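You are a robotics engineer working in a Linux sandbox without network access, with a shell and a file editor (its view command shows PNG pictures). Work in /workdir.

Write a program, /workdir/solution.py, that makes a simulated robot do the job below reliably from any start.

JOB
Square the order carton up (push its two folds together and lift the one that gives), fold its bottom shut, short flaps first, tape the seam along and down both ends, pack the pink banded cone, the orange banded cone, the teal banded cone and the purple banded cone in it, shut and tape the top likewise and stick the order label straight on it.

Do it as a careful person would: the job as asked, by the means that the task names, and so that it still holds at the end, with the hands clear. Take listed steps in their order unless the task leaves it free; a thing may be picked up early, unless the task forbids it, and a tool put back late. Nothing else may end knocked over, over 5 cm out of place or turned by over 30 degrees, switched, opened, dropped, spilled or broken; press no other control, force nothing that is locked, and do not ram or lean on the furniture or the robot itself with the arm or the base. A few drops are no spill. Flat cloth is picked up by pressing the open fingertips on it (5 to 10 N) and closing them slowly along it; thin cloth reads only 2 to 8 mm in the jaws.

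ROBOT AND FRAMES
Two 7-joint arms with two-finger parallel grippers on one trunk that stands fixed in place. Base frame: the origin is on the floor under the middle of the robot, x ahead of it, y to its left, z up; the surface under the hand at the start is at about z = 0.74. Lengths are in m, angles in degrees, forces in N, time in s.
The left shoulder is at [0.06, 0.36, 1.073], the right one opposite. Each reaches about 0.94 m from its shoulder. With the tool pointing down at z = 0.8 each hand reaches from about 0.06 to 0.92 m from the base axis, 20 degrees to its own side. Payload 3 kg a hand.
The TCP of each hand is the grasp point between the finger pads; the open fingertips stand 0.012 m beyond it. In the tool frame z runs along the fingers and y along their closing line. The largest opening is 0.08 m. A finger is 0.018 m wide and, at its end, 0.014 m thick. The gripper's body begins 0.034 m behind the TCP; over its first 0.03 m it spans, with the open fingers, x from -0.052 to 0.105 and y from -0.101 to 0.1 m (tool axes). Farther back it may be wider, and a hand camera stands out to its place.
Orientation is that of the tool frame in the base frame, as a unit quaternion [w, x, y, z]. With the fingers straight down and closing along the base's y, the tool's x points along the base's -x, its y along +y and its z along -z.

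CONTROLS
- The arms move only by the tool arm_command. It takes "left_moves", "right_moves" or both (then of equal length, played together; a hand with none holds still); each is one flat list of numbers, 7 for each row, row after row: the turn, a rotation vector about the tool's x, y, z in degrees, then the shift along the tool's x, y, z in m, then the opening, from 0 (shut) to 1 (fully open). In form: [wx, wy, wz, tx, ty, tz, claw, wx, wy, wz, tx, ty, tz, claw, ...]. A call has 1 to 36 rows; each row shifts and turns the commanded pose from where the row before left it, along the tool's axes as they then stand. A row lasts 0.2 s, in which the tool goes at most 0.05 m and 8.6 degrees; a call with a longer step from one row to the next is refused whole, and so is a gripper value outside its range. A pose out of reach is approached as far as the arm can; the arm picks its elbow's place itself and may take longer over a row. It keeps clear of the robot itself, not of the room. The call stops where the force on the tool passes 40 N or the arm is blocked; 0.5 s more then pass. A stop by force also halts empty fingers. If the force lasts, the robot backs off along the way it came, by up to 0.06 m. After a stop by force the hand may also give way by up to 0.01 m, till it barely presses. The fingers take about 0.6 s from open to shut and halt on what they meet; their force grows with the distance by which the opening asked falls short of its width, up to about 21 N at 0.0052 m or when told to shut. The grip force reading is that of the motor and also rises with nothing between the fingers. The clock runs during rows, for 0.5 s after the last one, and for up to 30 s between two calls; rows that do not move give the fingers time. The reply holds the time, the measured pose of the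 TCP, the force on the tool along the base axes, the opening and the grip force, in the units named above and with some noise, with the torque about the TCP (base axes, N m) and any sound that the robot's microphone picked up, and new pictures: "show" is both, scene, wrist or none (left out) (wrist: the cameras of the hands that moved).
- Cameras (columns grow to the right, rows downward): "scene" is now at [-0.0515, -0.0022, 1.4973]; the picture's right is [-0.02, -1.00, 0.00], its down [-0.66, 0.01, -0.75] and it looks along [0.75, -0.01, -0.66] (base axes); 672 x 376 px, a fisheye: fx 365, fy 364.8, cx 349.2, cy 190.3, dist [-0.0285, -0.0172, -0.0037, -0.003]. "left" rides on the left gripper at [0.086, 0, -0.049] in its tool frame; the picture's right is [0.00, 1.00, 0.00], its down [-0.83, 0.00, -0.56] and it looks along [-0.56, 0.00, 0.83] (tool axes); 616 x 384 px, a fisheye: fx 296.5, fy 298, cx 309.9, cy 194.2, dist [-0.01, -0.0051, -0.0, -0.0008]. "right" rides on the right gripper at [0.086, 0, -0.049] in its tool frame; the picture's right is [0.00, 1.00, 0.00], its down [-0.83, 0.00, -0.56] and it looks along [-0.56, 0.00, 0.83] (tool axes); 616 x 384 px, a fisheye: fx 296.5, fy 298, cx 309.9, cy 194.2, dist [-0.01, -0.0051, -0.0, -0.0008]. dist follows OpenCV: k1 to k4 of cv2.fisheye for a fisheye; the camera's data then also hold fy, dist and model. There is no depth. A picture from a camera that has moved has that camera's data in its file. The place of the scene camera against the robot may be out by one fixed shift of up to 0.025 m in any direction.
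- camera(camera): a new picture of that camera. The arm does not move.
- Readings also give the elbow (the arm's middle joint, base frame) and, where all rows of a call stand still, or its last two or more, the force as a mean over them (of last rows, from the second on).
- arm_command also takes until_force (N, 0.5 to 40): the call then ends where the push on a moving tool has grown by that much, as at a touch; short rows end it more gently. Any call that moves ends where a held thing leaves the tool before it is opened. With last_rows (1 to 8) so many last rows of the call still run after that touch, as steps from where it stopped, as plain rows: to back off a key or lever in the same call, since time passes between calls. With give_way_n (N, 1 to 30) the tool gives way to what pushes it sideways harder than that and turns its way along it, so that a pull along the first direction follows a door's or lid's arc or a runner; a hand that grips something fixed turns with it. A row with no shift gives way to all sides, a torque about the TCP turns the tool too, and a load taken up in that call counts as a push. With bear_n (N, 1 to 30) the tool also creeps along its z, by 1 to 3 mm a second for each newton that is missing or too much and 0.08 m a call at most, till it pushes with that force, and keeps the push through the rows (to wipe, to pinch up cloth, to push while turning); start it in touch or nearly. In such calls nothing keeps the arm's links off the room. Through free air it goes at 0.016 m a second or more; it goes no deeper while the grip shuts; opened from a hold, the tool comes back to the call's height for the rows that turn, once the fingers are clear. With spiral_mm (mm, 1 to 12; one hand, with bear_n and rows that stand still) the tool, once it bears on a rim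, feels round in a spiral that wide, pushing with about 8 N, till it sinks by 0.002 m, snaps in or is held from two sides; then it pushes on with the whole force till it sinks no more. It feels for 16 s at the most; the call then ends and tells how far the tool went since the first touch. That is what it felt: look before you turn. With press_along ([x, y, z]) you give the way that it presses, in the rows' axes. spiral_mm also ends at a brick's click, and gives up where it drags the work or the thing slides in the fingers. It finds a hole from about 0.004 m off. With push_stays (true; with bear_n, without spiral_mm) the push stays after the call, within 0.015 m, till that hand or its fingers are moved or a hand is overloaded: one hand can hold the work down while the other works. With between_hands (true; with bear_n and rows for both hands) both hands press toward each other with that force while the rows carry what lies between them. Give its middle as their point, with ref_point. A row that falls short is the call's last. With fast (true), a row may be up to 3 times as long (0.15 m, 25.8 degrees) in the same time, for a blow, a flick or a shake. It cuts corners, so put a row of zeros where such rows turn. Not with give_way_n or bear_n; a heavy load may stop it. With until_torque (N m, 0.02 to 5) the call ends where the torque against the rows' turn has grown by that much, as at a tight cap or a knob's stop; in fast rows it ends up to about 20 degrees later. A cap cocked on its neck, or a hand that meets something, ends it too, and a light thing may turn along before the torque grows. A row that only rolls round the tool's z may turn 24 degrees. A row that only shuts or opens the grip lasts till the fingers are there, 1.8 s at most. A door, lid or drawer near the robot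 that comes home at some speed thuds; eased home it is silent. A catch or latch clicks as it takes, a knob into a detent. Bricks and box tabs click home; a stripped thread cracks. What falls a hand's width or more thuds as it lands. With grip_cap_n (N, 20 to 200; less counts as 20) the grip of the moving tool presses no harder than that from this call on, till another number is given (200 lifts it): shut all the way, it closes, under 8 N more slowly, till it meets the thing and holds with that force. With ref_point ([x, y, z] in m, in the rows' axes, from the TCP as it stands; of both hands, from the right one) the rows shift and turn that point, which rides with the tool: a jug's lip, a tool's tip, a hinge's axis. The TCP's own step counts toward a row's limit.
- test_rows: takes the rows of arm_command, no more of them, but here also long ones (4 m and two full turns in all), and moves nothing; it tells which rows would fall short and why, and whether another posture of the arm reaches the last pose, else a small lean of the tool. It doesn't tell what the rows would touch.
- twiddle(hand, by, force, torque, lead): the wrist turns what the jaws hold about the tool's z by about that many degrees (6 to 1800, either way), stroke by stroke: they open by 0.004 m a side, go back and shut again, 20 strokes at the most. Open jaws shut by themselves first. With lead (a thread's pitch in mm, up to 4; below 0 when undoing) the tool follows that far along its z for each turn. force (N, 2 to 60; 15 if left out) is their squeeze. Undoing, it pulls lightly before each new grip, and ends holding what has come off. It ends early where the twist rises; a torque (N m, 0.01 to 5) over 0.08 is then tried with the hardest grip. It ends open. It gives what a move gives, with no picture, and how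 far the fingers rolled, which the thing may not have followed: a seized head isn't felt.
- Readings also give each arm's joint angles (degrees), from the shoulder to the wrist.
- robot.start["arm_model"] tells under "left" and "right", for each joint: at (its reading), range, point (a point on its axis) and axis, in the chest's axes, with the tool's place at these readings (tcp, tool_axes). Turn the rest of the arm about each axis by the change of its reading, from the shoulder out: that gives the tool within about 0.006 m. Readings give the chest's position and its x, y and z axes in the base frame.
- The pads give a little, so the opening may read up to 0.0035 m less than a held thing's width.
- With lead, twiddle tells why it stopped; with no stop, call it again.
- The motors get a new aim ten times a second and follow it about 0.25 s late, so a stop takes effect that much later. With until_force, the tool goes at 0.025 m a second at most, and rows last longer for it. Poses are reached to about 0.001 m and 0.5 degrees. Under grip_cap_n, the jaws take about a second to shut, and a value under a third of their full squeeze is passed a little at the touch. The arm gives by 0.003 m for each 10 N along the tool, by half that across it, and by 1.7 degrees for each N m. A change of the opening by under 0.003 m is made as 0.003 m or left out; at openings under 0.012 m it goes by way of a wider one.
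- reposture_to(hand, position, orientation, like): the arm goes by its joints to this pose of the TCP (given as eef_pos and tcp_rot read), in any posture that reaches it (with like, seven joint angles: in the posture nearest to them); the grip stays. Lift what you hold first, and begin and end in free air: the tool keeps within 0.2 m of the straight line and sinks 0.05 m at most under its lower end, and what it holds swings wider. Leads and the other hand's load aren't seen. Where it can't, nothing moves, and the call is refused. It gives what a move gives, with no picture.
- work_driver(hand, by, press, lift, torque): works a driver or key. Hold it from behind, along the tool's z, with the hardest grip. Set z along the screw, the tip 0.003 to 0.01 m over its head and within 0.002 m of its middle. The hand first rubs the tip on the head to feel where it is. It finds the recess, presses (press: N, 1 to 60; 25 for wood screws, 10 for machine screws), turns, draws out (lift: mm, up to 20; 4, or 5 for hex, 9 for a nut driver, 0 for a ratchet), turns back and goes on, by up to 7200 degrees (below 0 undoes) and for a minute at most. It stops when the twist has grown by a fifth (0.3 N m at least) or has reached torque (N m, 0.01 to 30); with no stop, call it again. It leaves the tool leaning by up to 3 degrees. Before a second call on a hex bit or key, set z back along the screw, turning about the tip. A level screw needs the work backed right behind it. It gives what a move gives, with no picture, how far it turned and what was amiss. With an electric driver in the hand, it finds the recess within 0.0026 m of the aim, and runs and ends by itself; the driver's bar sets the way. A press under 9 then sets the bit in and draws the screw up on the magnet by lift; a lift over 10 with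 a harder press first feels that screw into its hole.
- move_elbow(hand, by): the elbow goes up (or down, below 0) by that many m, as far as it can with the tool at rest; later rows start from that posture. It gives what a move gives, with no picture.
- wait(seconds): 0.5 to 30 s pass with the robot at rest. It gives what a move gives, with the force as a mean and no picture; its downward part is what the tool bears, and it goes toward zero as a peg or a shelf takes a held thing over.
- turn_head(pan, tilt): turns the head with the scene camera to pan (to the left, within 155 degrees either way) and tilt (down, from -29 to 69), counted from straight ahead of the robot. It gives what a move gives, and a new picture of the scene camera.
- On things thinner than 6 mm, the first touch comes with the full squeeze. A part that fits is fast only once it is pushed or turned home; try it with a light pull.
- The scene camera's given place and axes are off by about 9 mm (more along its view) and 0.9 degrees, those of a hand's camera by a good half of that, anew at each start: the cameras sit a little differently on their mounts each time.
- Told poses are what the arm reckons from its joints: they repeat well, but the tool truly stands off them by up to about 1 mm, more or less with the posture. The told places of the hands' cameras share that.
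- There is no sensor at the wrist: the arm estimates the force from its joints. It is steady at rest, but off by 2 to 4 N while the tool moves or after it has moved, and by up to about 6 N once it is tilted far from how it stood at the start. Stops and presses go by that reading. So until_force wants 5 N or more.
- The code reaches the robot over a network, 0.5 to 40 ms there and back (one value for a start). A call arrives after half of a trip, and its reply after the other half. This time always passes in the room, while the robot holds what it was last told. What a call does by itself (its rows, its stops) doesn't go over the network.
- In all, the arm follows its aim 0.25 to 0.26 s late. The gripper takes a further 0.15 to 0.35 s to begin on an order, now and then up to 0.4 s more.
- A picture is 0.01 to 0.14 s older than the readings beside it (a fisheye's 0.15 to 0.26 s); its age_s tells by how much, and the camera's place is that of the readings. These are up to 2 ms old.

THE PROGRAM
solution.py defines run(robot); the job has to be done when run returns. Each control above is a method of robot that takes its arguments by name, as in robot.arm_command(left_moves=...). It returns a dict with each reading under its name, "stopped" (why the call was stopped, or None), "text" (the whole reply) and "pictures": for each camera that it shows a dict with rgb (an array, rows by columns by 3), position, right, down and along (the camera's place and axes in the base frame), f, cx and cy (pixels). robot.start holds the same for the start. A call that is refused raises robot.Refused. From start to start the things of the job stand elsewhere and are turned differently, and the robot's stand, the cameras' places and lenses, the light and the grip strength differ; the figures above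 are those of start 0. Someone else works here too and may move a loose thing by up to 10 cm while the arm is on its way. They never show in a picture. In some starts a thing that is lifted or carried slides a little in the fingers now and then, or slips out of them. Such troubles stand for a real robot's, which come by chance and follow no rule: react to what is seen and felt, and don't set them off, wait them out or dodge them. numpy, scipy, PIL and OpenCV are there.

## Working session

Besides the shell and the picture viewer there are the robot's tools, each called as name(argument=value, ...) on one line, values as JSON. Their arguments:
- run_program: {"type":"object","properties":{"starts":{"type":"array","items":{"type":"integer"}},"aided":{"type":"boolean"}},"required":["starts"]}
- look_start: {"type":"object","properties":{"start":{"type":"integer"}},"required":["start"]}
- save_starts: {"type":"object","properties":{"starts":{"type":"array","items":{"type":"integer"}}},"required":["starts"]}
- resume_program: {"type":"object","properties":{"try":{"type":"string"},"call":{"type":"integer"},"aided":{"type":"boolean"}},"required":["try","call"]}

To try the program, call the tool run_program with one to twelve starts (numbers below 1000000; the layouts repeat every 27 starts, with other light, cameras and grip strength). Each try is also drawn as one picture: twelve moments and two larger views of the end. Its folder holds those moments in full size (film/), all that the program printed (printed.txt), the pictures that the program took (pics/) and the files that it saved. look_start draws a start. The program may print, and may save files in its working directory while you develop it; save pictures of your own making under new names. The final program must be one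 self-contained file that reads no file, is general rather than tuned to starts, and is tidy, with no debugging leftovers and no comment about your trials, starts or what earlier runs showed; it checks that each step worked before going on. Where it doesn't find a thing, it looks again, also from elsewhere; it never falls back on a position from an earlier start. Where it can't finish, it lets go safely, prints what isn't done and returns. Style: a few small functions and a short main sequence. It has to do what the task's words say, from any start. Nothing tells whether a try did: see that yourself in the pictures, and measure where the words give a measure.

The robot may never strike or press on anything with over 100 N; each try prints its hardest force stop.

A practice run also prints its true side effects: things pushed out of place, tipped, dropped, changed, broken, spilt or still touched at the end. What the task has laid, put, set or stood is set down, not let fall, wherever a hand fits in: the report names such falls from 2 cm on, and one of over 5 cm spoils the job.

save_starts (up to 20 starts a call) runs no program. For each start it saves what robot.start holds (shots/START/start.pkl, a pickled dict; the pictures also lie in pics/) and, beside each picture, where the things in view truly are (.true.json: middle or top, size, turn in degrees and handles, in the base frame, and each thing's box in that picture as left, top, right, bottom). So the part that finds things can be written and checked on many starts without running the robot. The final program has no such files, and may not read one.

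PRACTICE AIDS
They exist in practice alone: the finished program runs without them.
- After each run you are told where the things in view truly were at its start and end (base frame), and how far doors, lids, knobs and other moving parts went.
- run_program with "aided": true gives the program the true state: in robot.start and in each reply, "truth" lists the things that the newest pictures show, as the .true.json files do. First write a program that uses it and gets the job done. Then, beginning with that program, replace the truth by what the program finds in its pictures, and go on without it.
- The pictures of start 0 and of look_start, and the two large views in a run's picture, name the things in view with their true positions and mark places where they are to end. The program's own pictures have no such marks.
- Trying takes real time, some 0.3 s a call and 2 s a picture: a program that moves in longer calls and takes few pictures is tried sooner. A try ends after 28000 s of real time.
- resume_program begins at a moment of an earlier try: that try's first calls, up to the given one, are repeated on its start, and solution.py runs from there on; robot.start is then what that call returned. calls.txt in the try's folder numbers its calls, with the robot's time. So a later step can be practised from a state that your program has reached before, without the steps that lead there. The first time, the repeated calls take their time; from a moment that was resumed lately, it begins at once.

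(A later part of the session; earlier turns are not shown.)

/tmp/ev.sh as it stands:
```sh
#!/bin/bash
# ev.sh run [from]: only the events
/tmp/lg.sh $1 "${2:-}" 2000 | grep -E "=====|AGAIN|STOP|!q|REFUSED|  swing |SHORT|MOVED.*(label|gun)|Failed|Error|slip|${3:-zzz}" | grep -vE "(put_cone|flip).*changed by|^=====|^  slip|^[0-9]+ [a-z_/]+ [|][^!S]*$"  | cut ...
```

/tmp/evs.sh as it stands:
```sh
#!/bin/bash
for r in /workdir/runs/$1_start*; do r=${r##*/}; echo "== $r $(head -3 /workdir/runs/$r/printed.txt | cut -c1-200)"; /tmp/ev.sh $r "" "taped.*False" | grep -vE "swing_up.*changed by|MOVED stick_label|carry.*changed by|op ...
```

run_program(starts=[2003,2005,2008,2010,2016,2021], aided=true)

```text
start 2003: the program ran to its end; ended at 715 s after 435 calls; force stops 0; side effects: none; picture: runs/098_start2003/film.png
truly, at the start (base frame, m): pink banded cone middle [0.436, -0.171, 0.787], turned -152.0 degrees; order carton inside top [0.605, 0.129, 0.818], turned -115.0 degrees; orange banded cone middle [0.512, -0.219, 0.787], turned -71.0 degrees; teal banded cone middle [0.622, -0.351, 0.787], turned -22.0 degrees; purple banded cone middle [0.731, -0.286, 0.787], turned 11.0 degrees; order label middle [0.737, -0.144, 0.815], turned -112.0 degrees; order carton back bottom flap middle [0.501, 0.012, 0.751], turned to 0.0 degrees (shut 90.0, open 0.0); order carton right bottom flap middle [0.492, -0.017, 0.744], turned to -0.0 degrees (shut 90.0, open 0.0); order carton front bottom flap middle [0.565, 0.148, 0.742], turned to 0.0 degrees (shut 90.0, open 0.0); order carton back wall middle [0.591, -0.03, 0.751], turned to 178.0 degrees (shut 90.0, open 0.0); order carton left bottom flap middle [0.581, 0.173, 0.748], turned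 to 0.0 degrees (shut 90.0, open 0.0); order carton right wall middle [0.578, -0.057, 0.744], turned to 2.0 degrees (shut 90.0, open 0.0); label feeder middle [0.761, -0.154, 0.777], turned -112.0 degrees; order carton right top flap middle [0.664, -0.098, 0.744], turned to -0.0 degrees (shut 90.0, open 0.0); order carton left wall middle [0.667, 0.133, 0.748], turned to 2.0 degrees (shut 90.0, open 0.0); order carton back top flap middle [0.68, -0.072, 0.751], turned to 0.0 degrees (shut 90.0, open 0.0)
truly, at the end (base frame, m): order carton middle [0.536, 0.108, 0.876], turned -166.0 degrees; pink banded cone middle [0.513, -0.599, 0.787], turned -152.0 degrees; order carton inside top [0.555, 0.034, 0.931], turned -166.0 degrees; orange banded cone middle [0.442, -0.679, 0.787], turned -71.0 degrees; teal banded cone middle [0.624, -0.599, 0.787], turned -22.0 degrees; purple banded cone middle [0.553, -0.699, 0.787], turned 10.0 degrees; order label middle [0.737, -0.144, 0.815], turned -112.0 degrees; order carton front bottom flap middle [0.545, 0.071, 0.937], turned to 90.2 degrees (shut 90.0, open 0.0); order carton right bottom flap middle [0.491, 0.019, 0.933], turned to 90.1 degrees (shut 90.0, open 0.0); order carton left bottom flap middle [0.625, 0.049, 0.933], turned to 90.0 degrees (shut 90.0, open 0.0); order carton back bottom flap middle [0.57, -0.002, 0.937], turned to 90.3 degrees (shut 90.0, open 0.0); order carton back wall middle [0.58, -0.039, 0.876], turned to 87.6 degrees (shut 90.0, open 0.0); order carton left wall middle [0.661, 0.06, 0.876], turned to 92.4 degrees (shut 90.0, open 0.0); order carton right wall middle [0.454, 0.008, 0.876], turned to 92.4 degrees (shut 90.0, open 0.0); order carton front top flap middle [0.536, 0.107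, 0.778], turned to 1.0 degrees (shut 90.0, open 0.0); red tape gun middle [0.588, 0.383, 0.769], turned 1.0 degrees
truly, parts that move: order carton back bottom flap turns from 90 (shut) to 0 (open) degrees: 0 at the start, -20.4 to 90.3 on the way, 90.3 at the end; order carton right bottom flap turns from 90 (shut) to 0 (open) degrees: -0 at the start, -0 to 99.6 on the way, 90.1 at the end; order carton front bottom flap turns from 90 (shut) to 0 (open) degrees: 0 at the start, -1.4 to 90.4 on the way, 90.2 at the end; order carton back wall turns from 90 (shut) to 0 (open) degrees: 178 at the start, 45 to 178 on the way, 87.6 at the end; order carton left bottom flap turns from 90 (shut) to 0 (open) degrees: 0 at the start, 0 to 99.4 on the way, 90 at the end; order carton right wall turns from 90 (shut) to 0 (open) degrees: 2 at the start, 2 to 135 on the way, 92.4 at the end; order carton right top flap turns from 90 (shut) to 0 (open) degrees: -0 at the start, -0 to 1.4 on the way, 1.1 at the end; order carton left wall turns from 90 (shut) to 0 (open) degrees: 2 at the start, 2 to 135 on the way, 92.4 at the end

start 2005: the program ran to its end; ended at 1087 s after 632 calls; force stops 0; side effects: none; picture: runs/098_start2005/film.png
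truly, at the start (base frame, m): pink banded cone middle [0.88, -0.23, 0.787], turned 104.0 degrees; order carton inside top [0.584, 0.044, 0.818], turned -77.0 degrees; orange banded cone middle [0.635, -0.274, 0.787], turned -136.0 degrees; teal banded cone middle [0.554, -0.25, 0.787], turned -117.0 degrees; purple banded cone middle [0.653, -0.453, 0.787], turned -73.0 degrees; order label middle [0.783, -0.354, 0.815], turned -102.0 degrees; order carton left top flap middle [0.723, 0.106, 0.748], turned to 0.0 degrees (shut 90.0, open 0.0); order carton left wall middle [0.631, 0.085, 0.748], turned to 2.0 degrees (shut 90.0, open 0.0); order carton front top flap middle [0.734, 0.078, 0.742], turned to 0.0 degrees (shut 90.0, open 0.0); red tape gun middle [0.714, 0.268, 0.769], turned -1.0 degrees; order carton back bottom flap middle [0.574, -0.112, 0.751], turned to 0.0 degrees (shut 90.0, open 0.0); order carton left bottom flap middle [0.538, 0.065, 0.748], turned to 0.0 degrees (shut 90.0, open 0.0); order carton front bottom flap middle [0.541, 0.034, 0.742], turned to 0.0 degrees (shut 90.0, open 0.0); order carton back top flap middle [0.767, -0.068, 0.751], turned to 0.0 degrees (shut 90.0, open 0.0); order carton back wall middle [0.67, -0.09, 0.751], turned to 178.0 degrees (shut 90.0, open 0.0)
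truly, at the end (base frame, m): order carton middle [0.57, 0.088, 0.876], turned -161.0 degrees; pink banded cone middle [0.695, -0.701, 0.787], turned 104.0 degrees; order carton inside top [0.595, 0.015, 0.931], turned -161.0 degrees; orange banded cone middle [0.586, -0.701, 0.787], turned -137.0 degrees; teal banded cone middle [0.657, -0.601, 0.787], turned -117.0 degrees; purple banded cone middle [0.547, -0.602, 0.787], turned -72.0 degrees; order label middle [0.783, -0.354, 0.815], turned -102.0 degrees; order carton front bottom flap middle [0.582, 0.052, 0.937], turned to 90.3 degrees (shut 90.0, open 0.0); order carton right bottom flap middle [0.533, -0.005, 0.933], turned to 90.0 degrees (shut 90.0, open 0.0); order carton left bottom flap middle [0.664, 0.038, 0.933], turned to 90.0 degrees (shut 90.0, open 0.0); order carton back bottom flap middle [0.614, -0.019, 0.937], turned to 90.3 degrees (shut 90.0, open 0.0); order carton right wall middle [0.498, -0.019, 0.876], turned to 92.4 degrees (shut 90.0, open 0.0); order carton left wall middle [0.699, 0.052, 0.876], turned to 92.4 degrees (shut 90.0, open 0.0); order carton front top flap middle [0.57, 0.088, 0.778], turned to 0.2 degrees (shut 90.0, open 0.0)
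truly, parts that move: order carton left top flap turns from 90 (shut) to 0 (open) degrees: 0 at the start, -1.4 to 0 on the way, -1 at the end; order carton left wall turns from 90 (shut) to 0 (open) degrees: 2 at the start, 2 to 135 on the way, 92.4 at the end; order carton front top flap turns from 90 (shut) to 0 (open) degrees: 0 at the start, 0 to 2.9 on the way, 0.2 at the end; order carton back bottom flap turns from 90 (shut) to 0 (open) degrees: 0 at the start, -19.5 to 90.3 on the way, 90.3 at the end; order carton left bottom flap turns from 90 (shut) to 0 (open) degrees: 0 at the start, 0 to 98 on the way, 90 at the end; order carton front bottom flap turns from 90 (shut) to 0 (open) degrees: 0 at the start, -1.5 to 90.4 on the way, 90.3 at the end; order carton back top flap turns from 90 (shut) to 0 (open) degrees: 0 at the start, -1.1 to 1.6 on the way, 1.5 at the end; order carton back wall turns from 90 (shut) to 0 (open) degrees: 178 at the start, 45 to 178 on the way, 87.6 at the end

start 2008: the program ran to its end; ended at 756 s after 446 calls; force stops 0; side effects: none; picture: runs/098_start2008/film.png
truly, at the start (base frame, m): pink banded cone middle [0.542, -0.283, 0.787], turned 2.0 degrees; order carton inside top [0.455, 0.2, 0.818], turned -79.0 degrees; orange banded cone middle [0.469, -0.262, 0.787], turned 142.0 degrees; teal banded cone middle [0.419, -0.171, 0.787], turned 25.0 degrees; purple banded cone middle [0.653, -0.239, 0.787], turned 153.0 degrees; order label middle [0.564, -0.107, 0.815], turned -87.0 degrees; order carton back wall middle [0.537, 0.063, 0.751], turned to 178.0 degrees (shut 90.0, open 0.0); order carton left wall middle [0.503, 0.24, 0.748], turned to 2.0 degrees (shut 90.0, open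 0.0); order carton back bottom flap middle [0.439, 0.045, 0.751], turned to 0.0 degrees (shut 90.0, open 0.0); order carton right wall middle [0.542, 0.033, 0.744], turned to 2.0 degrees (shut 90.0, open 0.0); order carton back top flap middle [0.634, 0.081, 0.751], turned to 0.0 degrees (shut 90.0, open 0.0); order carton left bottom flap middle [0.41, 0.222, 0.748], turned to 0.0 degrees (shut 90.0, open 0.0); order carton front bottom flap middle [0.412, 0.192, 0.742], turned to 0.0 degrees (shut 90.0, open 0.0); order carton left top flap middle [0.597, 0.258, 0.748], turned to 0.0 degrees (shut 90.0, open 0.0); order carton front top flap middle [0.606, 0.229, 0.742], turned to 0.0 degrees (shut 90.0, open 0.0); order carton right bottom flap middle [0.449, 0.016, 0.744], turned to -0.0 degrees (shut 90.0, open 0.0)
truly, at the end (base frame, m): order carton middle [0.507, 0.135, 0.876], turned -159.0 degrees; pink banded cone middle [0.406, -0.601, 0.787], turned 1.0 degrees; order carton inside top [0.534, 0.063, 0.931], turned -159.0 degrees; orange banded cone middle [0.517, -0.601, 0.787], turned 142.0 degrees; teal banded cone middle [0.627, -0.601, 0.787], turned 25.0 degrees; purple banded cone middle [0.555, -0.7, 0.787], turned 153.0 degrees; order label middle [0.564, -0.107, 0.815], turned -87.0 degrees; order carton front bottom flap middle [0.52, 0.099, 0.937], turned to 90.2 degrees (shut 90.0, open 0.0); order carton left bottom flap middle [0.602, 0.087, 0.933], turned to 90.0 degrees (shut 90.0, open 0.0); order carton right bottom flap middle [0.472, 0.042, 0.933], turned to 90.0 degrees (shut 90.0, open 0.0); order carton back bottom flap middle [0.554, 0.029, 0.937], turned to 90.3 degrees (shut 90.0, open 0.0); order carton left wall middle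 [0.637, 0.102, 0.876], turned to 92.4 degrees (shut 90.0, open 0.0); order carton right wall middle [0.437, 0.026, 0.876], turned to 92.4 degrees (shut 90.0, open 0.0); order carton back wall middle [0.567, -0.006, 0.876], turned to 87.6 degrees (shut 90.0, open 0.0); order carton front top flap middle [0.507, 0.135, 0.778], turned to 0.6 degrees (shut 90.0, open 0.0); label feeder middle [0.59, -0.106, 0.777], turned -87.0 degrees
truly, parts that move: order carton back wall turns from 90 (shut) to 0 (open) degrees: 178 at the start, 45 to 178 on the way, 87.6 at the end; order carton left wall turns from 90 (shut) to 0 (open) degrees: 2 at the start, 2 to 135 on the way, 92.4 at the end; order carton back bottom flap turns from 90 (shut) to 0 (open) degrees: 0 at the start, -23.5 to 90.3 on the way, 90.3 at the end; order carton right wall turns from 90 (shut) to 0 (open) degrees: 2 at the start, 2 to 135 on the way, 92.4 at the end; order carton back top flap turns from 90 (shut) to 0 (open) degrees: 0 at the start, -1.7 to 3.8 on the way, 0.4 at the end; order carton left bottom flap turns from 90 (shut) to 0 (open) degrees: 0 at the start, 0 to 97.6 on the way, 90 at the end; order carton front bottom flap turns from 90 (shut) to 0 (open) degrees: 0 at the start, 0 to 90.4 on the way, 90.2 at the end; order carton left top flap turns from 90 (shut) to 0 (open) degrees: 0 at the start, -1.4 to 0 on the way, -1.2 at the end

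start 2010: the program ran to its end; ended at 719 s after 430 calls; force stops 0; side effects: none; picture: runs/098_start2010/film.png
truly, at the start (base frame, m): pink banded cone middle [0.499, -0.146, 0.787], turned 137.0 degrees; order carton inside top [0.473, 0.18, 0.818], turned -94.0 degrees; orange banded cone middle [0.355, -0.334, 0.787], turned -144.0 degrees; teal banded cone middle [0.395, -0.179, 0.787], turned -158.0 degrees; purple banded cone middle [0.484, -0.325, 0.787], turned -40.0 degrees; order label middle [0.609, -0.153, 0.815], turned -82.0 degrees; order carton left wall middle [0.529, 0.206, 0.748], turned to 2.0 degrees (shut 90.0, open 0.0); order carton left top flap middle [0.624, 0.2, 0.748], turned to 0.0 degrees (shut 90.0, open 0.0); order carton front top flap middle [0.626, 0.17, 0.742], turned to 0.0 degrees (shut 90.0, open 0.0); order carton back wall middle [0.517, 0.027, 0.751], turned to 178.0 degrees (shut 90.0, open 0.0); order carton left bottom flap middle [0.435, 0.213, 0.748], turned to 0.0 degrees (shut 90.0, open 0.0); order carton back top flap middle [0.616, 0.02, 0.751], turned to 0.0 degrees (shut 90.0, open 0.0); order carton front bottom flap middle [0.429, 0.183, 0.742], turned to 0.0 degrees (shut 90.0, open 0.0); leaflet middle [0.799, 0.23, 0.873], turned -103.0 degrees; order carton right wall middle [0.515, -0.003, 0.744], turned to 2.0 degrees (shut 90.0, open 0.0); order carton back bottom flap middle [0.419, 0.033, 0.751], turned to 0.0 degrees (shut 90.0, open 0.0)
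truly, at the end (base frame, m): order carton middle [0.419, -0.009, 0.876], turned -178.0 degrees; pink banded cone middle [0.553, -0.701, 0.787], turned 137.0 degrees; order carton inside top [0.421, -0.086, 0.931], turned -178.0 degrees; orange banded cone middle [0.521, -0.6, 0.787], turned -144.0 degrees; teal banded cone middle [0.404, -0.601, 0.787], turned -158.0 degrees; purple banded cone middle [0.624, -0.601, 0.787], turned -40.0 degrees; order label middle [0.609, -0.153, 0.815], turned -82.0 degrees; order carton back bottom flap middle [0.429, -0.124, 0.937], turned to 90.3 degrees (shut 90.0, open 0.0); order carton left bottom flap middle [0.493, -0.085, 0.933], turned to 90.0 degrees (shut 90.0, open 0.0); order carton back wall middle [0.43, -0.162, 0.876], turned to 87.6 degrees (shut 90.0, open 0.0); order carton front bottom flap middle [0.42, -0.047, 0.937], turned to 90.3 degrees (shut 90.0, open 0.0); order carton right bottom flap middle [0.356, -0.086, 0.933], turned to 90.0 degrees (shut 90.0, open 0.0); order carton left wall middle [0.531, -0.083, 0.876], turned to 92.4 degrees (shut 90.0, open 0.0); order carton right wall middle [0.318, -0.089, 0.876], turned to 92.4 degrees (shut 90.0, open 0.0); order carton back top flap middle [0.43, -0.161, 0.778], turned to 1.5 degrees (shut 90.0, open 0.0); red tape gun middle [0.483, 0.379, 0.769], turned 4.0 degrees
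truly, parts that move: order carton left wall turns from 90 (shut) to 0 (open) degrees: 2 at the start, 2 to 134.4 on the way, 92.4 at the end; order carton left top flap turns from 90 (shut) to 0 (open) degrees: 0 at the start, -1.4 to 0 on the way, -1.1 at the end; order carton front top flap turns from 90 (shut) to 0 (open) degrees: 0 at the start, 0 to 3.2 on the way, 1.5 at the end; order carton back wall turns from 90 (shut) to 0 (open) degrees: 178 at the start, 45.6 to 178 on the way, 87.6 at the end; order carton left bottom flap turns from 90 (shut) to 0 (open) degrees: 0 at the start, 0 to 101 on the way, 90 at the end; order carton back top flap turns from 90 (shut) to 0 (open) degrees: 0 at the start, -0.3 to 5.2 on the way, 1.5 at the end; order carton front bottom flap turns from 90 (shut) to 0 (open) degrees: 0 at the start, 0 to 90.9 on the way, 90.3 at the end; order carton right wall turns from 90 (shut) to 0 (open) degrees: 2 at the start, 2 to 134.4 on the way, 92.4 at the end

start 2016: the program ran to its end; ended at 808 s after 462 calls; force stops 0; side effects: none; picture: runs/098_start2016/film.png
truly, at the start (base frame, m): pink banded cone middle [0.455, -0.083, 0.787], turned 139.0 degrees; order carton inside top [0.402, 0.271, 0.818], turned -93.0 degrees; orange banded cone middle [0.583, -0.242, 0.787], turned -137.0 degrees; teal banded cone middle [0.364, -0.031, 0.787], turned -119.0 degrees; purple banded cone middle [0.369, -0.171, 0.787], turned 125.0 degrees; order label middle [0.599, -0.057, 0.815], turned -85.0 degrees; leaflet middle [0.84, 0.234, 0.873], turned -93.0 degrees; order carton left top flap middle [0.554, 0.293, 0.748], turned to 0.0 degrees (shut 90.0, open 0.0); order carton front top flap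 middle [0.556, 0.262, 0.742], turned to 0.0 degrees (shut 90.0, open 0.0); order carton back top flap middle [0.547, 0.113, 0.751], turned to 0.0 degrees (shut 90.0, open 0.0); order carton left wall middle [0.459, 0.298, 0.748], turned to 2.0 degrees (shut 90.0, open 0.0); order carton right top flap middle [0.541, 0.083, 0.744], turned to -0.0 degrees (shut 90.0, open 0.0); label feeder middle [0.625, -0.055, 0.777], turned -85.0 degrees; order carton back wall middle [0.448, 0.119, 0.751], turned to 178.0 degrees (shut 90.0, open 0.0); red tape gun middle [0.479, 0.473, 0.769], turned 3.0 degrees; order carton right wall middle [0.446, 0.088, 0.744], turned to 2.0 degrees (shut 90.0, open 0.0)
truly, at the end (base frame, m): order carton middle [0.399, -0.047, 0.876], turned -174.0 degrees; pink banded cone middle [0.557, -0.701, 0.787], turned 140.0 degrees; order carton inside top [0.408, -0.123, 0.931], turned -174.0 degrees; orange banded cone middle [0.406, -0.602, 0.787], turned -138.0 degrees; teal banded cone middle [0.626, -0.601, 0.787], turned -118.0 degrees; purple banded cone middle [0.518, -0.6, 0.787], turned 125.0 degrees; order label middle [0.599, -0.057, 0.815], turned -85.0 degrees; order carton back bottom flap middle [0.419, -0.16, 0.937], turned to 90.3 degrees (shut 90.0, open 0.0); order carton left bottom flap middle [0.48, -0.116, 0.933], turned to 90.0 degrees (shut 90.0, open 0.0); order carton front bottom flap middle [0.404, -0.084, 0.937], turned to 90.3 degrees (shut 90.0, open 0.0); order carton back wall middle [0.423, -0.198, 0.876], turned to 87.6 degrees (shut 90.0, open 0.0); order carton right bottom flap middle [0.343, -0.129, 0.933], turned to 90.0 degrees (shut 90.0, open 0.0); order carton left wall middle [0.518, -0.11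, 0.876], turned to 92.4 degrees (shut 90.0, open 0.0); order carton right wall middle [0.305, -0.135, 0.876], turned to 92.4 degrees (shut 90.0, open 0.0); order carton back top flap middle [0.423, -0.198, 0.778], turned to 0.6 degrees (shut 90.0, open 0.0); order carton left top flap middle [0.518, -0.11, 0.782], turned to -1.2 degrees (shut 90.0, open 0.0)
truly, parts that move: order carton left top flap turns from 90 (shut) to 0 (open) degrees: 0 at the start, -1.4 to 0 on the way, -1.2 at the end; order carton front top flap turns from 90 (shut) to 0 (open) degrees: 0 at the start, -3.4 to 2.5 on the way, 0.2 at the end; order carton back top flap turns from 90 (shut) to 0 (open) degrees: 0 at the start, -1.2 to 1.5 on the way, 0.6 at the end; order carton left wall turns from 90 (shut) to 0 (open) degrees: 2 at the start, 2 to 135 on the way, 92.4 at the end; order carton right top flap turns from 90 (shut) to 0 (open) degrees: -0 at the start, -0 to 1.3 on the way, 1.1 at the end; order carton back wall turns from 90 (shut) to 0 (open) degrees: 178 at the start, 45 to 178 on the way, 87.6 at the end; order carton right wall turns from 90 (shut) to 0 (open) degrees: 2 at the start, 2 to 135 on the way, 92.4 at the end; order carton left bottom flap turns from 90 (shut) to 0 (open) degrees: 0 at the start, 0 to 98.1 on the way, 90 at the end

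start 2021: the program ran to its end; ended at 884 s after 527 calls; force stops 0; side effects: none; picture: runs/098_start2021/film.png
truly, at the start (base frame, m): pink banded cone middle [0.34, -0.103, 0.787], turned -3.0 degrees; order carton inside top [0.404, 0.194, 0.818], turned -84.0 degrees; orange banded cone middle [0.503, -0.168, 0.787], turned 64.0 degrees; teal banded cone middle [0.644, 0.068, 0.787], turned 112.0 degrees; purple banded cone middle [0.49, -0.287, 0.787], turned -40.0 degrees; order label middle [0.618, -0.103, 0.815], turned -112.0 degrees; order carton left top flap middle [0.549, 0.24, 0.748], turned to 0.0 degrees (shut 90.0, open 0.0); order carton front top flap middle [0.556, 0.211, 0.742], turned to 0.0 degrees (shut 90.0, open 0.0); label feeder middle [0.642, -0.113, 0.777], turned -112.0 degrees; order carton back top flap middle [0.573, 0.062, 0.751], turned to 0.0 degrees (shut 90.0, open 0.0); order carton left wall middle [0.455, 0.23, 0.748], turned to 2.0 degrees (shut 90.0, open 0.0); leaflet middle [0.847, 0.091, 0.873], turned -88.0 degrees; order carton right top flap middle [0.572, 0.032, 0.744], turned to -0.0 degrees (shut 90.0, open 0.0); order carton back wall middle [0.474, 0.051, 0.751], turned to 178.0 degrees (shut 90.0, open 0.0); red tape gun middle [0.577, 0.434, 0.769], turned 0.0 degrees; order carton right wall middle [0.478, 0.021, 0.744], turned to 2.0 degrees (shut 90.0, open 0.0)
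truly, at the end (base frame, m): order carton middle [0.506, 0.139, 0.876], turned -168.0 degrees; pink banded cone middle [0.627, -0.601, 0.787], turned -3.0 degrees; order carton inside top [0.522, 0.065, 0.931], turned -168.0 degrees; orange banded cone middle [0.408, -0.6, 0.787], turned 64.0 degrees; teal banded cone middle [0.557, -0.7, 0.787], turned 109.0 degrees; purple banded cone middle [0.518, -0.6, 0.787], turned -40.0 degrees; order label middle [0.618, -0.103, 0.815], turned -112.0 degrees; order carton front bottom flap middle [0.514, 0.102, 0.937], turned to 90.2 degrees (shut 90.0, open 0.0); order carton left bottom flap middle [0.593, 0.078, 0.933], turned to 90.1 degrees (shut 90.0, open 0.0); order carton right bottom flap middle [0.458, 0.052, 0.933], turned to 90.2 degrees (shut 90.0, open 0.0); order carton back bottom flap middle [0.537, 0.028, 0.937], turned to 90.3 degrees (shut 90.0, open 0.0); order carton left wall middle [0.63, 0.088, 0.876], turned to 92.4 degrees (shut 90.0, open 0.0); order carton right wall middle [0.421, 0.042, 0.876], turned to 92.4 degrees (shut 90.0, open 0.0); order carton back wall middle [0.545, -0.009, 0.876], turned to 87.6 degrees (shut 90.0, open 0.0); order carton front top flap middle [0.506, 0.139, 0.778], turned to 0.6 degrees (shut 90.0, open 0.0)
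truly, parts that move: order carton left top flap turns from 90 (shut) to 0 (open) degrees: 0 at the start, -1.4 to 0 on the way, -1.1 at the end; order carton front top flap turns from 90 (shut) to 0 (open) degrees: 0 at the start, -1.5 to 3 on the way, 0.6 at the end; order carton back top flap turns from 90 (shut) to 0 (open) degrees: 0 at the start, -1.6 to 1.5 on the way, 0.5 at the end; order carton left wall turns from 90 (shut) to 0 (open) degrees: 2 at the start, 2 to 135 on the way, 92.4 at the end; order carton right top flap turns from 90 (shut) to 0 (open) degrees: -0 at the start, -0 to 1.3 on the way, 1 at the end; order carton back wall turns from 90 (shut) to 0 (open) degrees: 178 at the start, 45 to 178 on the way, 87.6 at the end; order carton right wall turns from 90 (shut) to 0 (open) degrees: 2 at the start, 2 to 135 on the way, 92.4 at the end; order carton right bottom flap turns from 90 (shut) to 0 (open) degrees: -0 at the start, -0 to 98.7 on the way, 90.2 at the end
```

```bash
cd /workdir && /tmp/evs.sh 098 20; for r in runs/098_*; do echo $r; cat $r/printed.txt | head -3; grep -a DROPPED $r/log.txt; done
```

```text
== 098_start2003 
  MOVED surveys/survey red tape gun [589. 384. 769.   1.   0.] [573. 351. 769.   0.   0.]
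AGAIN the tape gun could not be put back
  taped seal/tape_on_top [47, 48] False 000000000000
AGAIN the seam could not be taped
== 098_start2005 
  MOVED surveys/survey red tape gun [714. 268. 769.  -1.   0.] [657. 261. 769.  -7.   0.]
AGAIN the tape gun could not be put back
  taped seal/tape_on_top [47, 48] False 000000000000
AGAIN the seam could not be taped
  taped seal/tape_on_top [58, 59] False 999000000000
AGAIN the seam could not be taped
  taped seal/tape_on_top [67, 68] False 999000000000
AGAIN the seam could not be taped
  SHORT let_go/clear left h row 4 (row 4: the arm is stretched; short by 0.02 m and 0.0 degrees)
632 let_go/clear | l 499,270,1180 F0,2,0 o49 | r 500,-450,1180 e0,-180,1 F-1,0,-2 o48 !q-11,-4,-10,106,19,105,-25
== 098_start2008 
  MOVED take_gun/approach red tape gun [576. 427. 769.   7.   0.] [579. 411. 769.   3.   0.]
AGAIN the tape gun could not be put back
  taped seal/tape_on_top [47, 48] False 000000000000
AGAIN the seam could not be taped
== 098_start2010 
  MOVED surveys/survey red tape gun [485. 379. 769.   4.   0.] [489. 312. 769. -44.   0.]
AGAIN the tape gun could not be put back
  taped seal/tape_on_top [47, 48] False 000000000000
AGAIN the seam could not be taped
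== 098_start2016 
  MOVED surveys/survey red tape gun [479. 473. 769.   3.   0.] [496. 293. 767.  29. 176.]
REFUSED turn_gun/fly reposture_to it found no way there; nothing moved
AGAIN the tape gun could not be put back
  taped seal/tape_on_top [49, 50] False 000000000000
AGAIN the seam could not be taped
== 098_start2021 
AGAIN the tape gun could not be put back
  taped seal/tape_on_top [49, 50] False 000000000000
AGAIN the seam could not be taped
436 put_gun/fly | l 531,414,1087 e-5,-2,17 F0,1,2 o0 !q-2,-17,-4,137,-1,52,-186 STOP row 3 (left hand): the held thing left the tool; the comman heard
  MOVED surveys/survey red tape gun [577. 434. 769.   0.   0.] [461. 308. 769.  12.   0.]
AGAIN the tape gun could not be put back
runs/098_start2003
DROPPED at [0.5319 0.3329 1.1475]
runs/098_start2005
DROPPED at [0.6444 0.2557 1.1385]
runs/098_start2008
DROPPED at [0.5392 0.4042 1.07  ]
runs/098_start2010
DROPPED at [0.4762 0.3082 1.1582]
runs/098_start2016
DROPPED at [0.4723 0.3558 1.1567]
runs/098_start2021
DROPPED at [0.5373 0.4157 1.07  ]
```

```bash
cd /workdir && grep -an "" runs/098_start2005/log.txt | sed -n '/DROPPED/,$p' | cut -c1-210 | head -230
```

```text
149:DROPPED at [0.6444 0.2557 1.1385]
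150:  MOVED surveys/survey red tape gun [714. 268. 769.  -1.   0.] [657. 261. 769.  -7.   0.]
151:  fit fetch_gun/search_gun [] red 792,195,-6.7 a0 c0.92 s0.64 guess 710,280,0.0
152:  fit fetch_gun/search_gun [] red 798,279,12.5 a0 c0.69 s0.53 guess 710,280,0.0
153:  fit bring/look [43, 44] card 595,17,18.0 a-11 c0.97 s0.41 guess 597,17,19.1 true 597,17,18.1 bbf=53 bw=88 fbf=53 ftf=2 lbf=89 lw=92 rbf=89 rw=92
154:  plan fetch_gun/bring 617,13,11.8 cost 0.08 here 0.23
155:[308 519] take_gun/approach | l 704,238,990 e0,0,0 a0 F1,-1,0 o64 
156:  fit take_gun/approach [45] red 794,194,-7.0 a0 c1.00 s0.68 guess 792,195,-6.7
157:[311 522] fetch_gun/take_gun | l 609,249,825 e0,0,0 a0 F-2,0,1 o64 
158:[312 524] fetch_gun/take_gun | l 616,249,770 e-1,1,0 a0 F-1,0,2 o64 
159:[313 526] fetch_gun/take_gun | l 617,249,770 e-1,0,0 a0 F0,0,2 o22 
160:[314 527] fetch_gun/take_gun | l 616,249,869 e-1,0,-1 a1 F0,1,-4 o22 
161:[315 529] fetch_gun/take_gun | l 617,248,1070 e0,0,0 a1 F0,1,-4 o22 
162:AGAIN the tape gun could not be put back
163:  slip -1.5 mm 10.2 deg grip 28.6
164:[321 538] return_gun/put_gun | l 674,252,881 e0,0,1 a0 F1,0,-3 o22 
165:[322 542] return_gun/put_gun | l 674,252,771 e0,0,0 a0 F0,-2,-4 o22 
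166:[323 543] return_gun/put_gun | l 674,252,771 e0,0,0 a0 F1,0,0 o64 
167:[324 544] return_gun/put_gun | l 675,252,871 e0,1,0 a0 F0,-1,0 o64 
168:  fit seal/look [47, 48] card 594,17,17.2 a90 c0.98 s0.40 guess 595,17,18.0 true 597,17,18.1 bbf=53 bw=88 fbf=53 ftf=2 lbf=89 lw=92 rbf=89 rw=92
169:  taped seal/tape_on_top [47, 48] False 000000000000
170:AGAIN the seam could not be taped
171:  fit bring/look [49, 50] card 596,17,18.4 a14 c0.98 s0.40 guess 594,17,17.2 true 597,17,18.1 bbf=53 bw=88 fbf=53 ftf=2 lbf=89 lw=92 rbf=89 rw=92
172:  plan seal/bring 591,15,19.2 cost 0.77 here 0.99
173:[345 581] shove/take_between | l 522,112,926 e0,0,-1 a0 F0,3,-1 o80 | r 593,-104,926 e-1,0,-1 a0 F1,1,-2 o80 
174:[346 583] shove/take_between | l 531,91,926 e-1,8,0 a0 F-6,20,2 o80 | r 588,-84,927 e4,-10,0 a0 F6,-18,-4 o80 
175:[347 585] shove/take_between | l 526,88,926 e0,7,-1 a0 F-5,21,2 o80 | r 584,-87,927 e4,-10,0 a0 F6,-16,-2 o80 
176:[348 587] shove/unclasp | l 516,109,926 e0,-1,0 a0 F0,1,-1 o80 | r 591,-105,926 e0,0,-1 a0 F0,1,-3 o80 
177:  fit bring/look [51, 52] card 591,15,19.6 a5 c0.99 s0.42 guess 591,15,19.2 true 592,15,19.3 bbf=53 bw=89 fbf=53 lbf=88 lw=91 rbf=88 rw=91
178:  plan seal/bring 591,15,19.6 cost 0.76 here 0.76
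179:[361 612] seal/fold_long | l 566,86,987 e0,0,0 a0 F0,1,0 o80 | r 616,-56,988 e0,0,1 a0 F0,0,-1 o80 
180:[362 615] seal/fold_long | l 575,61,952 e1,-1,4 a0 F-1,2,10 o80 | r 608,-32,952 e0,0,4 a0 F0,-1,7 o80 
181:[363 617] seal/fold_long | l 575,62,954 e1,0,8 a0 F-1,0,20 o80 | r 605,-27,958 e-1,0,3 a0 F0,-1,3 o80 
182:[364 619] seal/fold_long | r 637,25,957 e0,-1,1 a0 F3,-2,3 o80 
183:[365 620] bear_down/press | r 637,26,954 e-1,0,4 a0 F-2,-2,6 o80 
184:[366 621] bear_down/press | r 637,26,954 e-1,0,10 a0 F-4,-2,16 o80 
185:[367 622] bear_down/press | r 637,26,953 e-1,0,12 a0 F-5,-2,20 o80 
186:[368 622] bear_down/press | r 637,26,953 e-1,0,14 a0 F-7,-3,24 o80 
187:[369 624] seal/fold_long | l 537,164,1074 e-1,1,0 a0 F-2,2,1 o80 
188:  fit seal/look [53, 54] card 595,18,20.8 a90 c0.93 s0.44 guess 591,15,19.6 true 594,18,19.9 bbf=90 bw=88 fbf=90 lbf=90 lw=92 rbf=90 rw=92
189:[383 644] take_gun/approach | l 763,250,990 e0,-1,1 a0 F-1,-1,1 o64 
190:  fit take_gun/approach [55] red 856,217,-0.6 a0 c1.00 s0.69 guess 854,217,-0.6
191:[386 647] seal/take_gun | l 667,252,825 e0,0,0 a0 F-1,-2,1 o64 
192:[387 649] seal/take_gun | l 675,252,770 e0,0,0 a0 F-1,0,1 o64 
193:[388 651] seal/take_gun | l 674,252,771 e0,-1,1 a0 F-2,0,2 o22 
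194:[389 652] seal/take_gun | l 674,252,870 e0,-1,0 a1 F1,0,-5 o22 
195:[390 654] seal/take_gun | l 674,252,1070 e0,0,0 a1 F0,0,-4 o22 
196:  slip -1.2 mm 10.9 deg grip 29.3
197:[396 664] run_tape/roll | l 428,-46,1068 e0,0,1 a0 F1,2,-5 o22 T-0.12 O21.8 
198:[397 665] along_wall/roll | l 441,-42,1068 e-1,-2,0 a2 F-4,1,-4 o22 T-0.95 O22.1  heard: rip
199:[398 666] along_wall/roll | l 441,-42,1087 e-1,-1,-1 a1 F-4,2,-4 o22 T-0.80 O22.1  heard: rip
200:[399 668] along_wall/roll | l 441,-42,1108 e-1,-2,0 a1 F-6,3,-6 o22 T-0.89 O22.1  heard: rip
201:[400 670] onto_top/roll | l 445,-40,1137 e0,-1,0 a0 F-1,3,-5 o22 T-0.07 O21.8 
202:[401 671] onto_top/roll | l 462,-34,1137 e1,-1,1 a0 F-1,3,-5 o22 T-0.11 O21.8 
203:[402 672] onto_top/press | l 462,-34,1134 e0,-1,0 a0 F0,4,-5 o22 
204:[403 672] onto_top/press | l 463,-34,1132 e1,-1,1 a0 F-1,4,-5 o22 
205:[404 673] onto_top/press | l 462,-34,1130 e0,-1,2 a0 F-2,2,-1 o22  heard: rip
206:[405 674] onto_top/press | l 462,-34,1130 e1,-1,3 a1 F-3,3,3 o22 
207:[406 676] run_tape/roll | l 508,-15,1133 e1,1,1 a1 F-4,4,3 o23 T0.27 O22.8  heard: rip
208:[407 679] run_tape/run_tape | r 618,-42,974 e0,1,0 a0 F0,1,-1 o80 
209:[408 680] run_tape/run_tape | r 618,-44,955 e0,0,1 a0 F1,0,0 o80 
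210:[409 681] bear_down/press | r 618,-44,954 e0,0,7 a0 F-1,-1,11 o80 
211:[410 682] bear_down/press | r 618,-44,954 e0,0,10 a0 F-3,-1,17 o80 
212:[411 683] bear_down/press | r 618,-44,954 e0,0,11 a0 F-4,-2,22 o80 
213:[412 690] run_tape/roll | l 736,71,1128 e0,0,2 a1 F-3,4,4 o22 T-0.57 O21.8  heard: snap
214:[413 696] run_tape/roll | l 845,112,1051 e1,0,0 a0 F-1,2,-4 o22 T0.23 O21.8 
215:[414 697] along_wall/roll | l 838,110,1051 e3,1,1 a1 F4,4,-4 o22 T0.71 O22.1 
216:[415 698] along_wall/roll | l 839,111,1052 e4,2,1 a1 F3,4,-5 o22 T0.72 O22.4 
217:[416 699] along_wall/roll | l 839,111,1051 e4,2,1 a1 F2,4,-5 o23 T0.71 O23.1 
218:[417 700] along_wall/roll | l 838,111,1032 e3,2,1 a1 F4,5,-4 o24 T0.89 O23.5 
219:[418 701] along_wall/roll | l 838,111,1032 e3,2,1 a1 F4,5,-4 o24 T0.91 O24.1 
220:[419 702] along_wall/roll | l 839,111,1032 e4,2,1 a1 F5,5,-4 o24 T0.89 O24.5  heard: rip
221:[420 703] along_wall/roll | l 838,111,1014 e3,2,1 a2 F4,5,-4 o24 T0.85 O24.5  heard: rip
222:[421 706] run_tape/roll | l 796,94,1050 e3,1,1 a1 F4,4,-5 o25 T0.81 O24.8  heard: snap
223:[422 707] run_tape/roll | l 818,101,1049 e2,-1,1 a0 F-2,4,-5 o23 T0.07 O23.1 
224:[423 712] run_tape/roll | l 542,147,1179 e1,0,0 a0 F0,3,-4 o22 T0.01 O21.8 
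225:  slip 0.2 mm 18.7 deg grip 28.7
226:[429 724] return_gun/put_gun | l 673,252,881 e0,0,1 a0 F1,-1,-3 o22 
227:[430 726] return_gun/put_gun | l 672,253,772 e-1,1,1 a1 F-3,0,-2 o22 
228:[431 728] return_gun/put_gun | l 673,252,771 e0,0,0 a0 F-1,0,1 o64 
229:[432 729] return_gun/put_gun | l 672,253,871 e0,1,0 a0 F0,-1,1 o64 
230:  fit seal/look [58, 59] card 594,16,20.2 a90 c1.00 s0.45 guess 595,18,20.8 true 596,17,19.9 bbf=90 bw=88 fbf=90 lbf=90 lw=92 rbf=90 rw=92
231:  taped seal/tape_on_top [58, 59] False 999000000000
232:AGAIN the seam could not be taped
233:  fit bring/look [60, 61] card 594,17,19.5 a-0 c1.00 s0.44 guess 594,16,20.2 true 596,17,19.9 bbf=90 bw=88 fbf=90 lbf=90 lw=92 rbf=90 rw=92
234:  plan seal/bring 591,15,19.4 cost 0.76 here 0.78
235:[453 771] seal/fold_long | l 569,88,987 e0,0,0 a0 F-1,4,0 o80 | r 619,-55,988 e0,-1,1 a0 F0,-2,-1 o80 
236:[454 774] seal/fold_long | l 578,64,953 e1,0,4 a0 F-1,2,9 o80 | r 610,-30,952 e0,0,4 a0 F2,-2,4 o80 
237:[455 776] seal/fold_long | l 578,64,954 e1,0,8 a0 F1,2,16 o80 | r 609,-26,956 e0,0,0 a0 F1,1,-1 o80 
238:[456 778] seal/fold_long | r 640,27,956 e0,-1,0 a0 F-1,-1,-2 o80 
239:[457 779] bear_down/press | r 641,27,954 e0,0,4 a0 F-2,-4,7 o80 
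240:[458 780] bear_down/press | r 641,28,954 e0,0,8 a0 F-4,-5,13 o80 
241:[459 781] bear_down/press | r 641,28,954 e0,0,10 a0 F-5,-6,17 o80 
242:[460 782] bear_down/press | r 641,28,954 e0,0,11 a0 F-5,-6,17 o80 
243:[461 782] bear_down/press | r 641,28,954 e0,0,11 a0 F-6,-6,19 o80 
244:[462 784] seal/fold_long | l 541,166,1074 e0,1,0 a0 F-1,0,2 o80 
245:  fit seal/look [62, 63] card 596,17,20.8 a90 c0.95 s0.44 guess 594,17,19.5 true 596,18,19.9 bbf=90 bw=88 fbf=90 lbf=90 lw=92 rbf=90 rw=92
246:[476 807] take_gun/approach | l 763,251,990 e0,0,1 a0 F0,0,0 o64 
247:  fit take_gun/approach [64] red 857,220,0.1 a0 c1.00 s0.69 guess 854,217,-0.6
248:[479 810] seal/take_gun | l 666,252,824 e-1,0,0 a0 F0,0,2 o64 
249:[480 812] seal/take_gun | l 674,252,771 e0,0,1 a0 F0,1,0 o64 
250:[481 814] seal/take_gun | l 675,252,771 e0,0,1 a0 F-1,1,1 o22 
251:[482 815] seal/take_gun | l 674,252,871 e0,0,1 a0 F0,-1,-6 o22 
252:[483 817] seal/take_gun | l 674,252,1070 e-1,0,0 a1 F-2,0,-5 o22 
253:  slip -2.2 mm 11.4 deg grip 28.5
254:[489 827] run_tape/roll | l 429,-46,1068 e0,0,1 a0 F-2,2,-4 o22 T-0.10 O21.8 
255:[490 828] along_wall/roll | l 441,-43,1066 e-2,-2,-1 a2 F-8,0,-5 o24 T-0.86 O23.5  heard: rip
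256:[491 829] along_wall/roll | l 441,-42,1086 e-2,-1,-1 a2 F-6,0,-6 o24 T-1.00 O23.5  heard: rip
257:[492 831] along_wall/roll | l 441,-42,1106 e-2,-1,-1 a1 F-6,2,-6 o24 T-0.95 O23.5  heard: rip
258:[493 833] onto_top/roll | l 446,-40,1136 e0,0,0 a0 F-1,3,-6 o22 T-0.07 O21.8 
259:[494 834] onto_top/roll | l 462,-32,1136 e0,1,0 a0 F-3,2,-4 o22 T-0.16 O21.8 
260:[495 835] onto_top/press | l 462,-33,1133 e-1,0,0 a0 F-2,1,-4 o22 
261:[496 836] onto_top/press | l 463,-34,1131 e0,0,1 a0 F-2,3,-1 o22 
262:[497 836] onto_top/press | l 462,-33,1131 e0,0,2 a0 F-2,2,3 o22  heard: rip
263:[498 839] run_tape/roll | l 509,-14,1134 e0,2,1 a1 F-7,6,2 o22 T0.35 O22.4  heard: rip, rip
264:[499 840] run_tape/run_tape | r 619,-44,974 e0,0,0 a0 F0,1,-1 o80 
265:[500 841] run_tape/run_tape | r 619,-44,954 e0,0,0 a0 F-1,-1,2 o80 
266:[501 842] bear_down/press | r 619,-44,954 e0,0,6 a0 F-3,-1,12 o80 
267:[502 843] bear_down/press | r 619,-45,954 e0,0,10 a0 F-6,-2,20 o80 
268:[503 844] bear_down/press | r 619,-45,954 e0,0,11 a0 F-6,-2,23 o80 
269:[504 851] run_tape/roll | l 736,70,1129 e-1,-1,2 a1 F-2,2,5 o22 T-0.61 O21.8  heard: snap
270:[505 857] run_tape/roll | l 844,112,1053 e0,1,1 a0 F-2,2,-4 o22 T0.07 O21.8 
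271:[506 858] along_wall/roll | l 838,111,1054 e2,3,1 a1 F4,4,-4 o24 T0.74 O23.8  heard: rip
272:[507 860] along_wall/roll | l 838,111,1034 e2,3,1 a1 F4,3,-3 o24 T0.76 O23.8  heard: rip
273:[508 861] along_wall/roll | l 838,111,1016 e2,3,2 a1 F3,4,-4 o24 T0.74 O23.8  heard: rip
274:[509 864] run_tape/roll | l 796,93,1051 e2,1,1 a1 F2,3,-6 o24 T0.78 O24.1  heard: snap
275:[510 865] run_tape/roll | l 817,101,1051 e1,0,1 a0 F-1,3,-5 o23 T0.03 O22.8 
276:[511 870] run_tape/roll | l 543,146,1181 e0,0,0 a0 F-1,3,-6 o22 T-0.08 O21.8 
277:  slip 1.5 mm 18.8 deg grip 28.9
278:[517 882] return_gun/put_gun | l 672,252,881 e0,0,1 a0 F-1,1,-3 o22 
279:[518 884] return_gun/put_gun | l 672,252,772 e1,0,0 a0 F-2,1,0 o22 
280:[519 886] return_gun/put_gun | l 672,252,771 e0,1,0 a0 F0,0,0 o64 
281:[520 887] return_gun/put_gun | l 671,252,871 e0,0,0 a0 F-1,0,0 o64 
282:  fit seal/look [67, 68] card 595,15,20.0 a90 c0.97 s0.45 guess 596,17,20.8 true 597,16,19.3 bbf=90 btf=2 bw=88 fbf=90 lbf=90 lw=92 rbf=90 rw=92
283:  taped seal/tape_on_top [67, 68] False 999000000000
284:AGAIN the seam could not be taped
285:  fit bring/look [69, 70] card 595,15,19.8 a2 c0.99 s0.45 guess 595,15,20.0 true 597,16,19.3 bbf=90 btf=2 bw=88 fbf=90 lbf=90 lw=92 rbf=90 rw=92
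286:  plan seal/bring 591,15,19.6 cost 0.76 here 0.79
287:[541 929] seal/fold_long | l 569,86,988 e0,0,1 a0 F-1,3,0 o80 | r 620,-55,987 e0,1,0 a0 F-1,-2,-2 o80 
288:[542 932] seal/fold_long | l 578,62,953 e0,0,4 a0 F-2,4,6 o80 | r 612,-31,952 e0,0,4 a0 F-1,0,9 o80 
289:[543 934] seal/fold_long | l 579,62,954 e1,-1,8 a0 F0,2,13 o80 | r 611,-28,955 e0,-1,-1 a0 F0,-1,-2 o80 
290:[544 936] seal/fold_long | r 641,26,956 e-1,0,0 a0 F1,-1,-1 o80 
291:[545 937] bear_down/press | r 642,26,954 e0,0,4 a0 F-2,-1,9 o80 
292:[546 938] bear_down/press | r 642,26,954 e0,0,8 a0 F-3,-2,15 o80 
293:[547 938] bear_down/press | r 642,26,954 e0,0,9 a0 F-4,-3,18 o80 
294:[548 939] bear_down/press | r 642,26,954 e0,0,10 a0 F-4,-3,19 o80 
295:[549 940] bear_down/press | r 642,26,954 e0,0,11 a0 F-5,-3,20 o80 
296:[550 942] seal/fold_long | l 543,163,1074 e1,-1,0 a0 F0,1,2 o80 
297:  fit seal/look [71, 72] card 597,17,20.9 a90 c0.94 s0.44 guess 595,15,19.8 true 597,18,19.3 bbf=90 bw=88 fbf=90 lbf=90 lw=92 rbf=90 rw=92
298:[564 965] take_gun/approach | l 762,250,990 e-1,-1,0 a0 F-1,-1,1 o64 
299:  fit take_gun/approach [73] red 857,218,0.0 a0 c1.00 s0.70 guess 854,217,-0.6
300:[567 968] seal/take_gun | l 666,251,824 e-1,0,0 a0 F-1,0,1 o64 
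301:[568 970] seal/take_gun | l 674,250,770 e0,-1,0 a0 F-1,0,0 o64 
302:[569 972] seal/take_gun | l 674,251,769 e-1,0,-1 a0 F0,-1,-1 o22 
303:[570 973] seal/take_gun | l 674,250,870 e-1,-1,0 a0 F0,0,-4 o22 
304:[571 975] seal/take_gun | l 674,251,1070 e-1,0,0 a1 F0,-1,-4 o22 
305:  slip -0.7 mm 10.2 deg grip 29.2
306:[577 985] run_tape/roll | l 430,-47,1068 e0,0,0 a0 F-1,3,-4 o22 T-0.15 O21.8 
307:[578 986] along_wall/roll | l 442,-43,1068 e-2,-2,-1 a2 F-7,1,-4 o25 T-1.13 O24.8  heard: rip
308:[579 987] along_wall/roll | l 442,-43,1087 e-2,-2,-1 a2 F-5,1,-4 o25 T-1.03 O24.8  heard: rip
309:[580 989] along_wall/roll | l 443,-42,1108 e-1,-1,0 a2 F-6,1,-7 o25 T-1.19 O24.8  heard: rip
310:[581 990] onto_top/roll | l 447,-40,1138 e0,0,0 a0 F-1,3,-2 o22 T-0.17 O21.8  heard: rip
311:[582 992] onto_top/roll | l 464,-34,1137 e1,0,0 a0 F0,2,-3 o22 T-0.05 O21.8 
312:[583 993] onto_top/press | l 464,-34,1135 e0,0,0 a0 F0,2,-3 o22 
313:[584 993] onto_top/press | l 464,-34,1134 e1,0,2 a0 F-2,3,2 o22 
314:[585 994] onto_top/press | l 464,-34,1134 e0,0,3 a1 F-1,2,3 o22 
315:[586 996] run_tape/roll | l 509,-16,1137 e-1,0,2 a1 F-7,5,0 o23 T0.40 O22.8  heard: rip
316:[587 998] run_tape/run_tape | r 620,-44,974 e0,0,0 a0 F0,0,0 o80 
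317:[588 999] run_tape/run_tape | r 620,-44,954 e0,0,0 a0 F-1,-2,2 o80 
318:[589 1000] bear_down/press | r 620,-44,954 e0,0,6 a0 F-4,-3,14 o80 
319:[590 1001] bear_down/press | r 620,-44,954 e0,0,9 a0 F-5,-3,18 o80 
320:[591 1001] bear_down/press | r 620,-44,954 e0,0,11 a0 F-6,-4,22 o80 
321:[592 1002] bear_down/press | r 620,-44,954 e0,0,11 a0 F-6,-4,22 o80 
322:[593 1009] run_tape/roll | l 739,73,1132 e1,2,2 a0 F2,6,4 o22 T0.03 O21.8  heard: rip, rip, rip, rip, rip
323:[594 1016] run_tape/roll | l 846,112,1054 e1,0,0 a1 F-3,2,-3 o22 T0.12 O21.8 
324:[595 1017] along_wall/roll | l 840,111,1055 e3,2,1 a1 F4,5,-2 o26 T0.71 O25.5  heard: rip
325:[596 1018] along_wall/roll | l 840,111,1036 e3,3,1 a1 F4,5,-5 o26 T0.63 O25.5  heard: rip
326:[597 1019] along_wall/roll | l 840,111,1017 e3,2,1 a1 F3,4,-5 o26 T0.75 O25.5  heard: rip
327:[598 1022] run_tape/roll | l 798,96,1053 e2,3,1 a1 F5,4,-5 o26 T0.61 O25.5  heard: snap
328:[599 1024] run_tape/roll | l 819,102,1052 e1,1,0 a0 F-1,3,-4 o23 T0.15 O23.1 
329:[600 1028] run_tape/roll | l 543,148,1183 e0,1,0 a0 F2,3,-3 o22 T0.12 O21.8 
330:  slip 3.7 mm 14.6 deg grip 28.9
331:[606 1040] return_gun/put_gun | l 669,252,881 e0,0,1 a0 F1,0,-1 o22 
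332:[607 1043] return_gun/put_gun | l 669,252,773 e0,0,2 a1 F1,0,-1 o22 
333:[608 1045] return_gun/put_gun | l 669,252,772 e0,0,1 a0 F0,0,0 o63 
334:[609 1047] return_gun/put_gun | l 669,252,871 e0,0,0 a0 F-1,0,1 o63 
335:  fit seal/look [76, 77] card 597,16,19.8 a90 c1.00 s0.45 guess 597,17,20.9 true 598,16,19.3 bbf=90 bw=88 fbf=90 lbf=90 lw=92 rbf=90 rw=92
336:  taped seal/tape_on_top [76, 77] True 999999999999
337:[621 1071] seal/tape_down_end | l 410,-41,968 e0,0,1 a0 F-2,0,-1 o0 
338:  taped seal/tape_down_end [78] True 999
339:[627 1080] seal/tape_down_end | l 777,91,968 e0,0,1 a0 F0,-1,3 o0 
340:  taped seal/tape_down_end [79] True 999
341:===== end after call 629
342:[630 1082] let_go | l 777,91,968 e0,-1,1 a0 F0,-1,3 o49 | r 500,-450,1180 e0,0,0 a0 F0,-1,-2 o48 
343:  SHORT let_go/clear left h row 4 (row 4: the arm is stretched; short by 0.02 m and 0.0 degrees)
344:[632 1087] let_go/clear | l 499,270,1180 e-1,0,0 a0 F0,2,0 o49 | r 500,-450,1180 e0,-180,1 a0 F-1,0,-2 o48 !q-11,-4,-10,106,19,105,-25 
345:[632 1087] let_go/clear | l 499,270,1180 e-1,0,0 a0 F0,2,0 o49 | r 500,-450,1180 e0,-180,1 a0 F-1,0,-2 o48 !q-11,-4,-10,106,19,105,-25 
```

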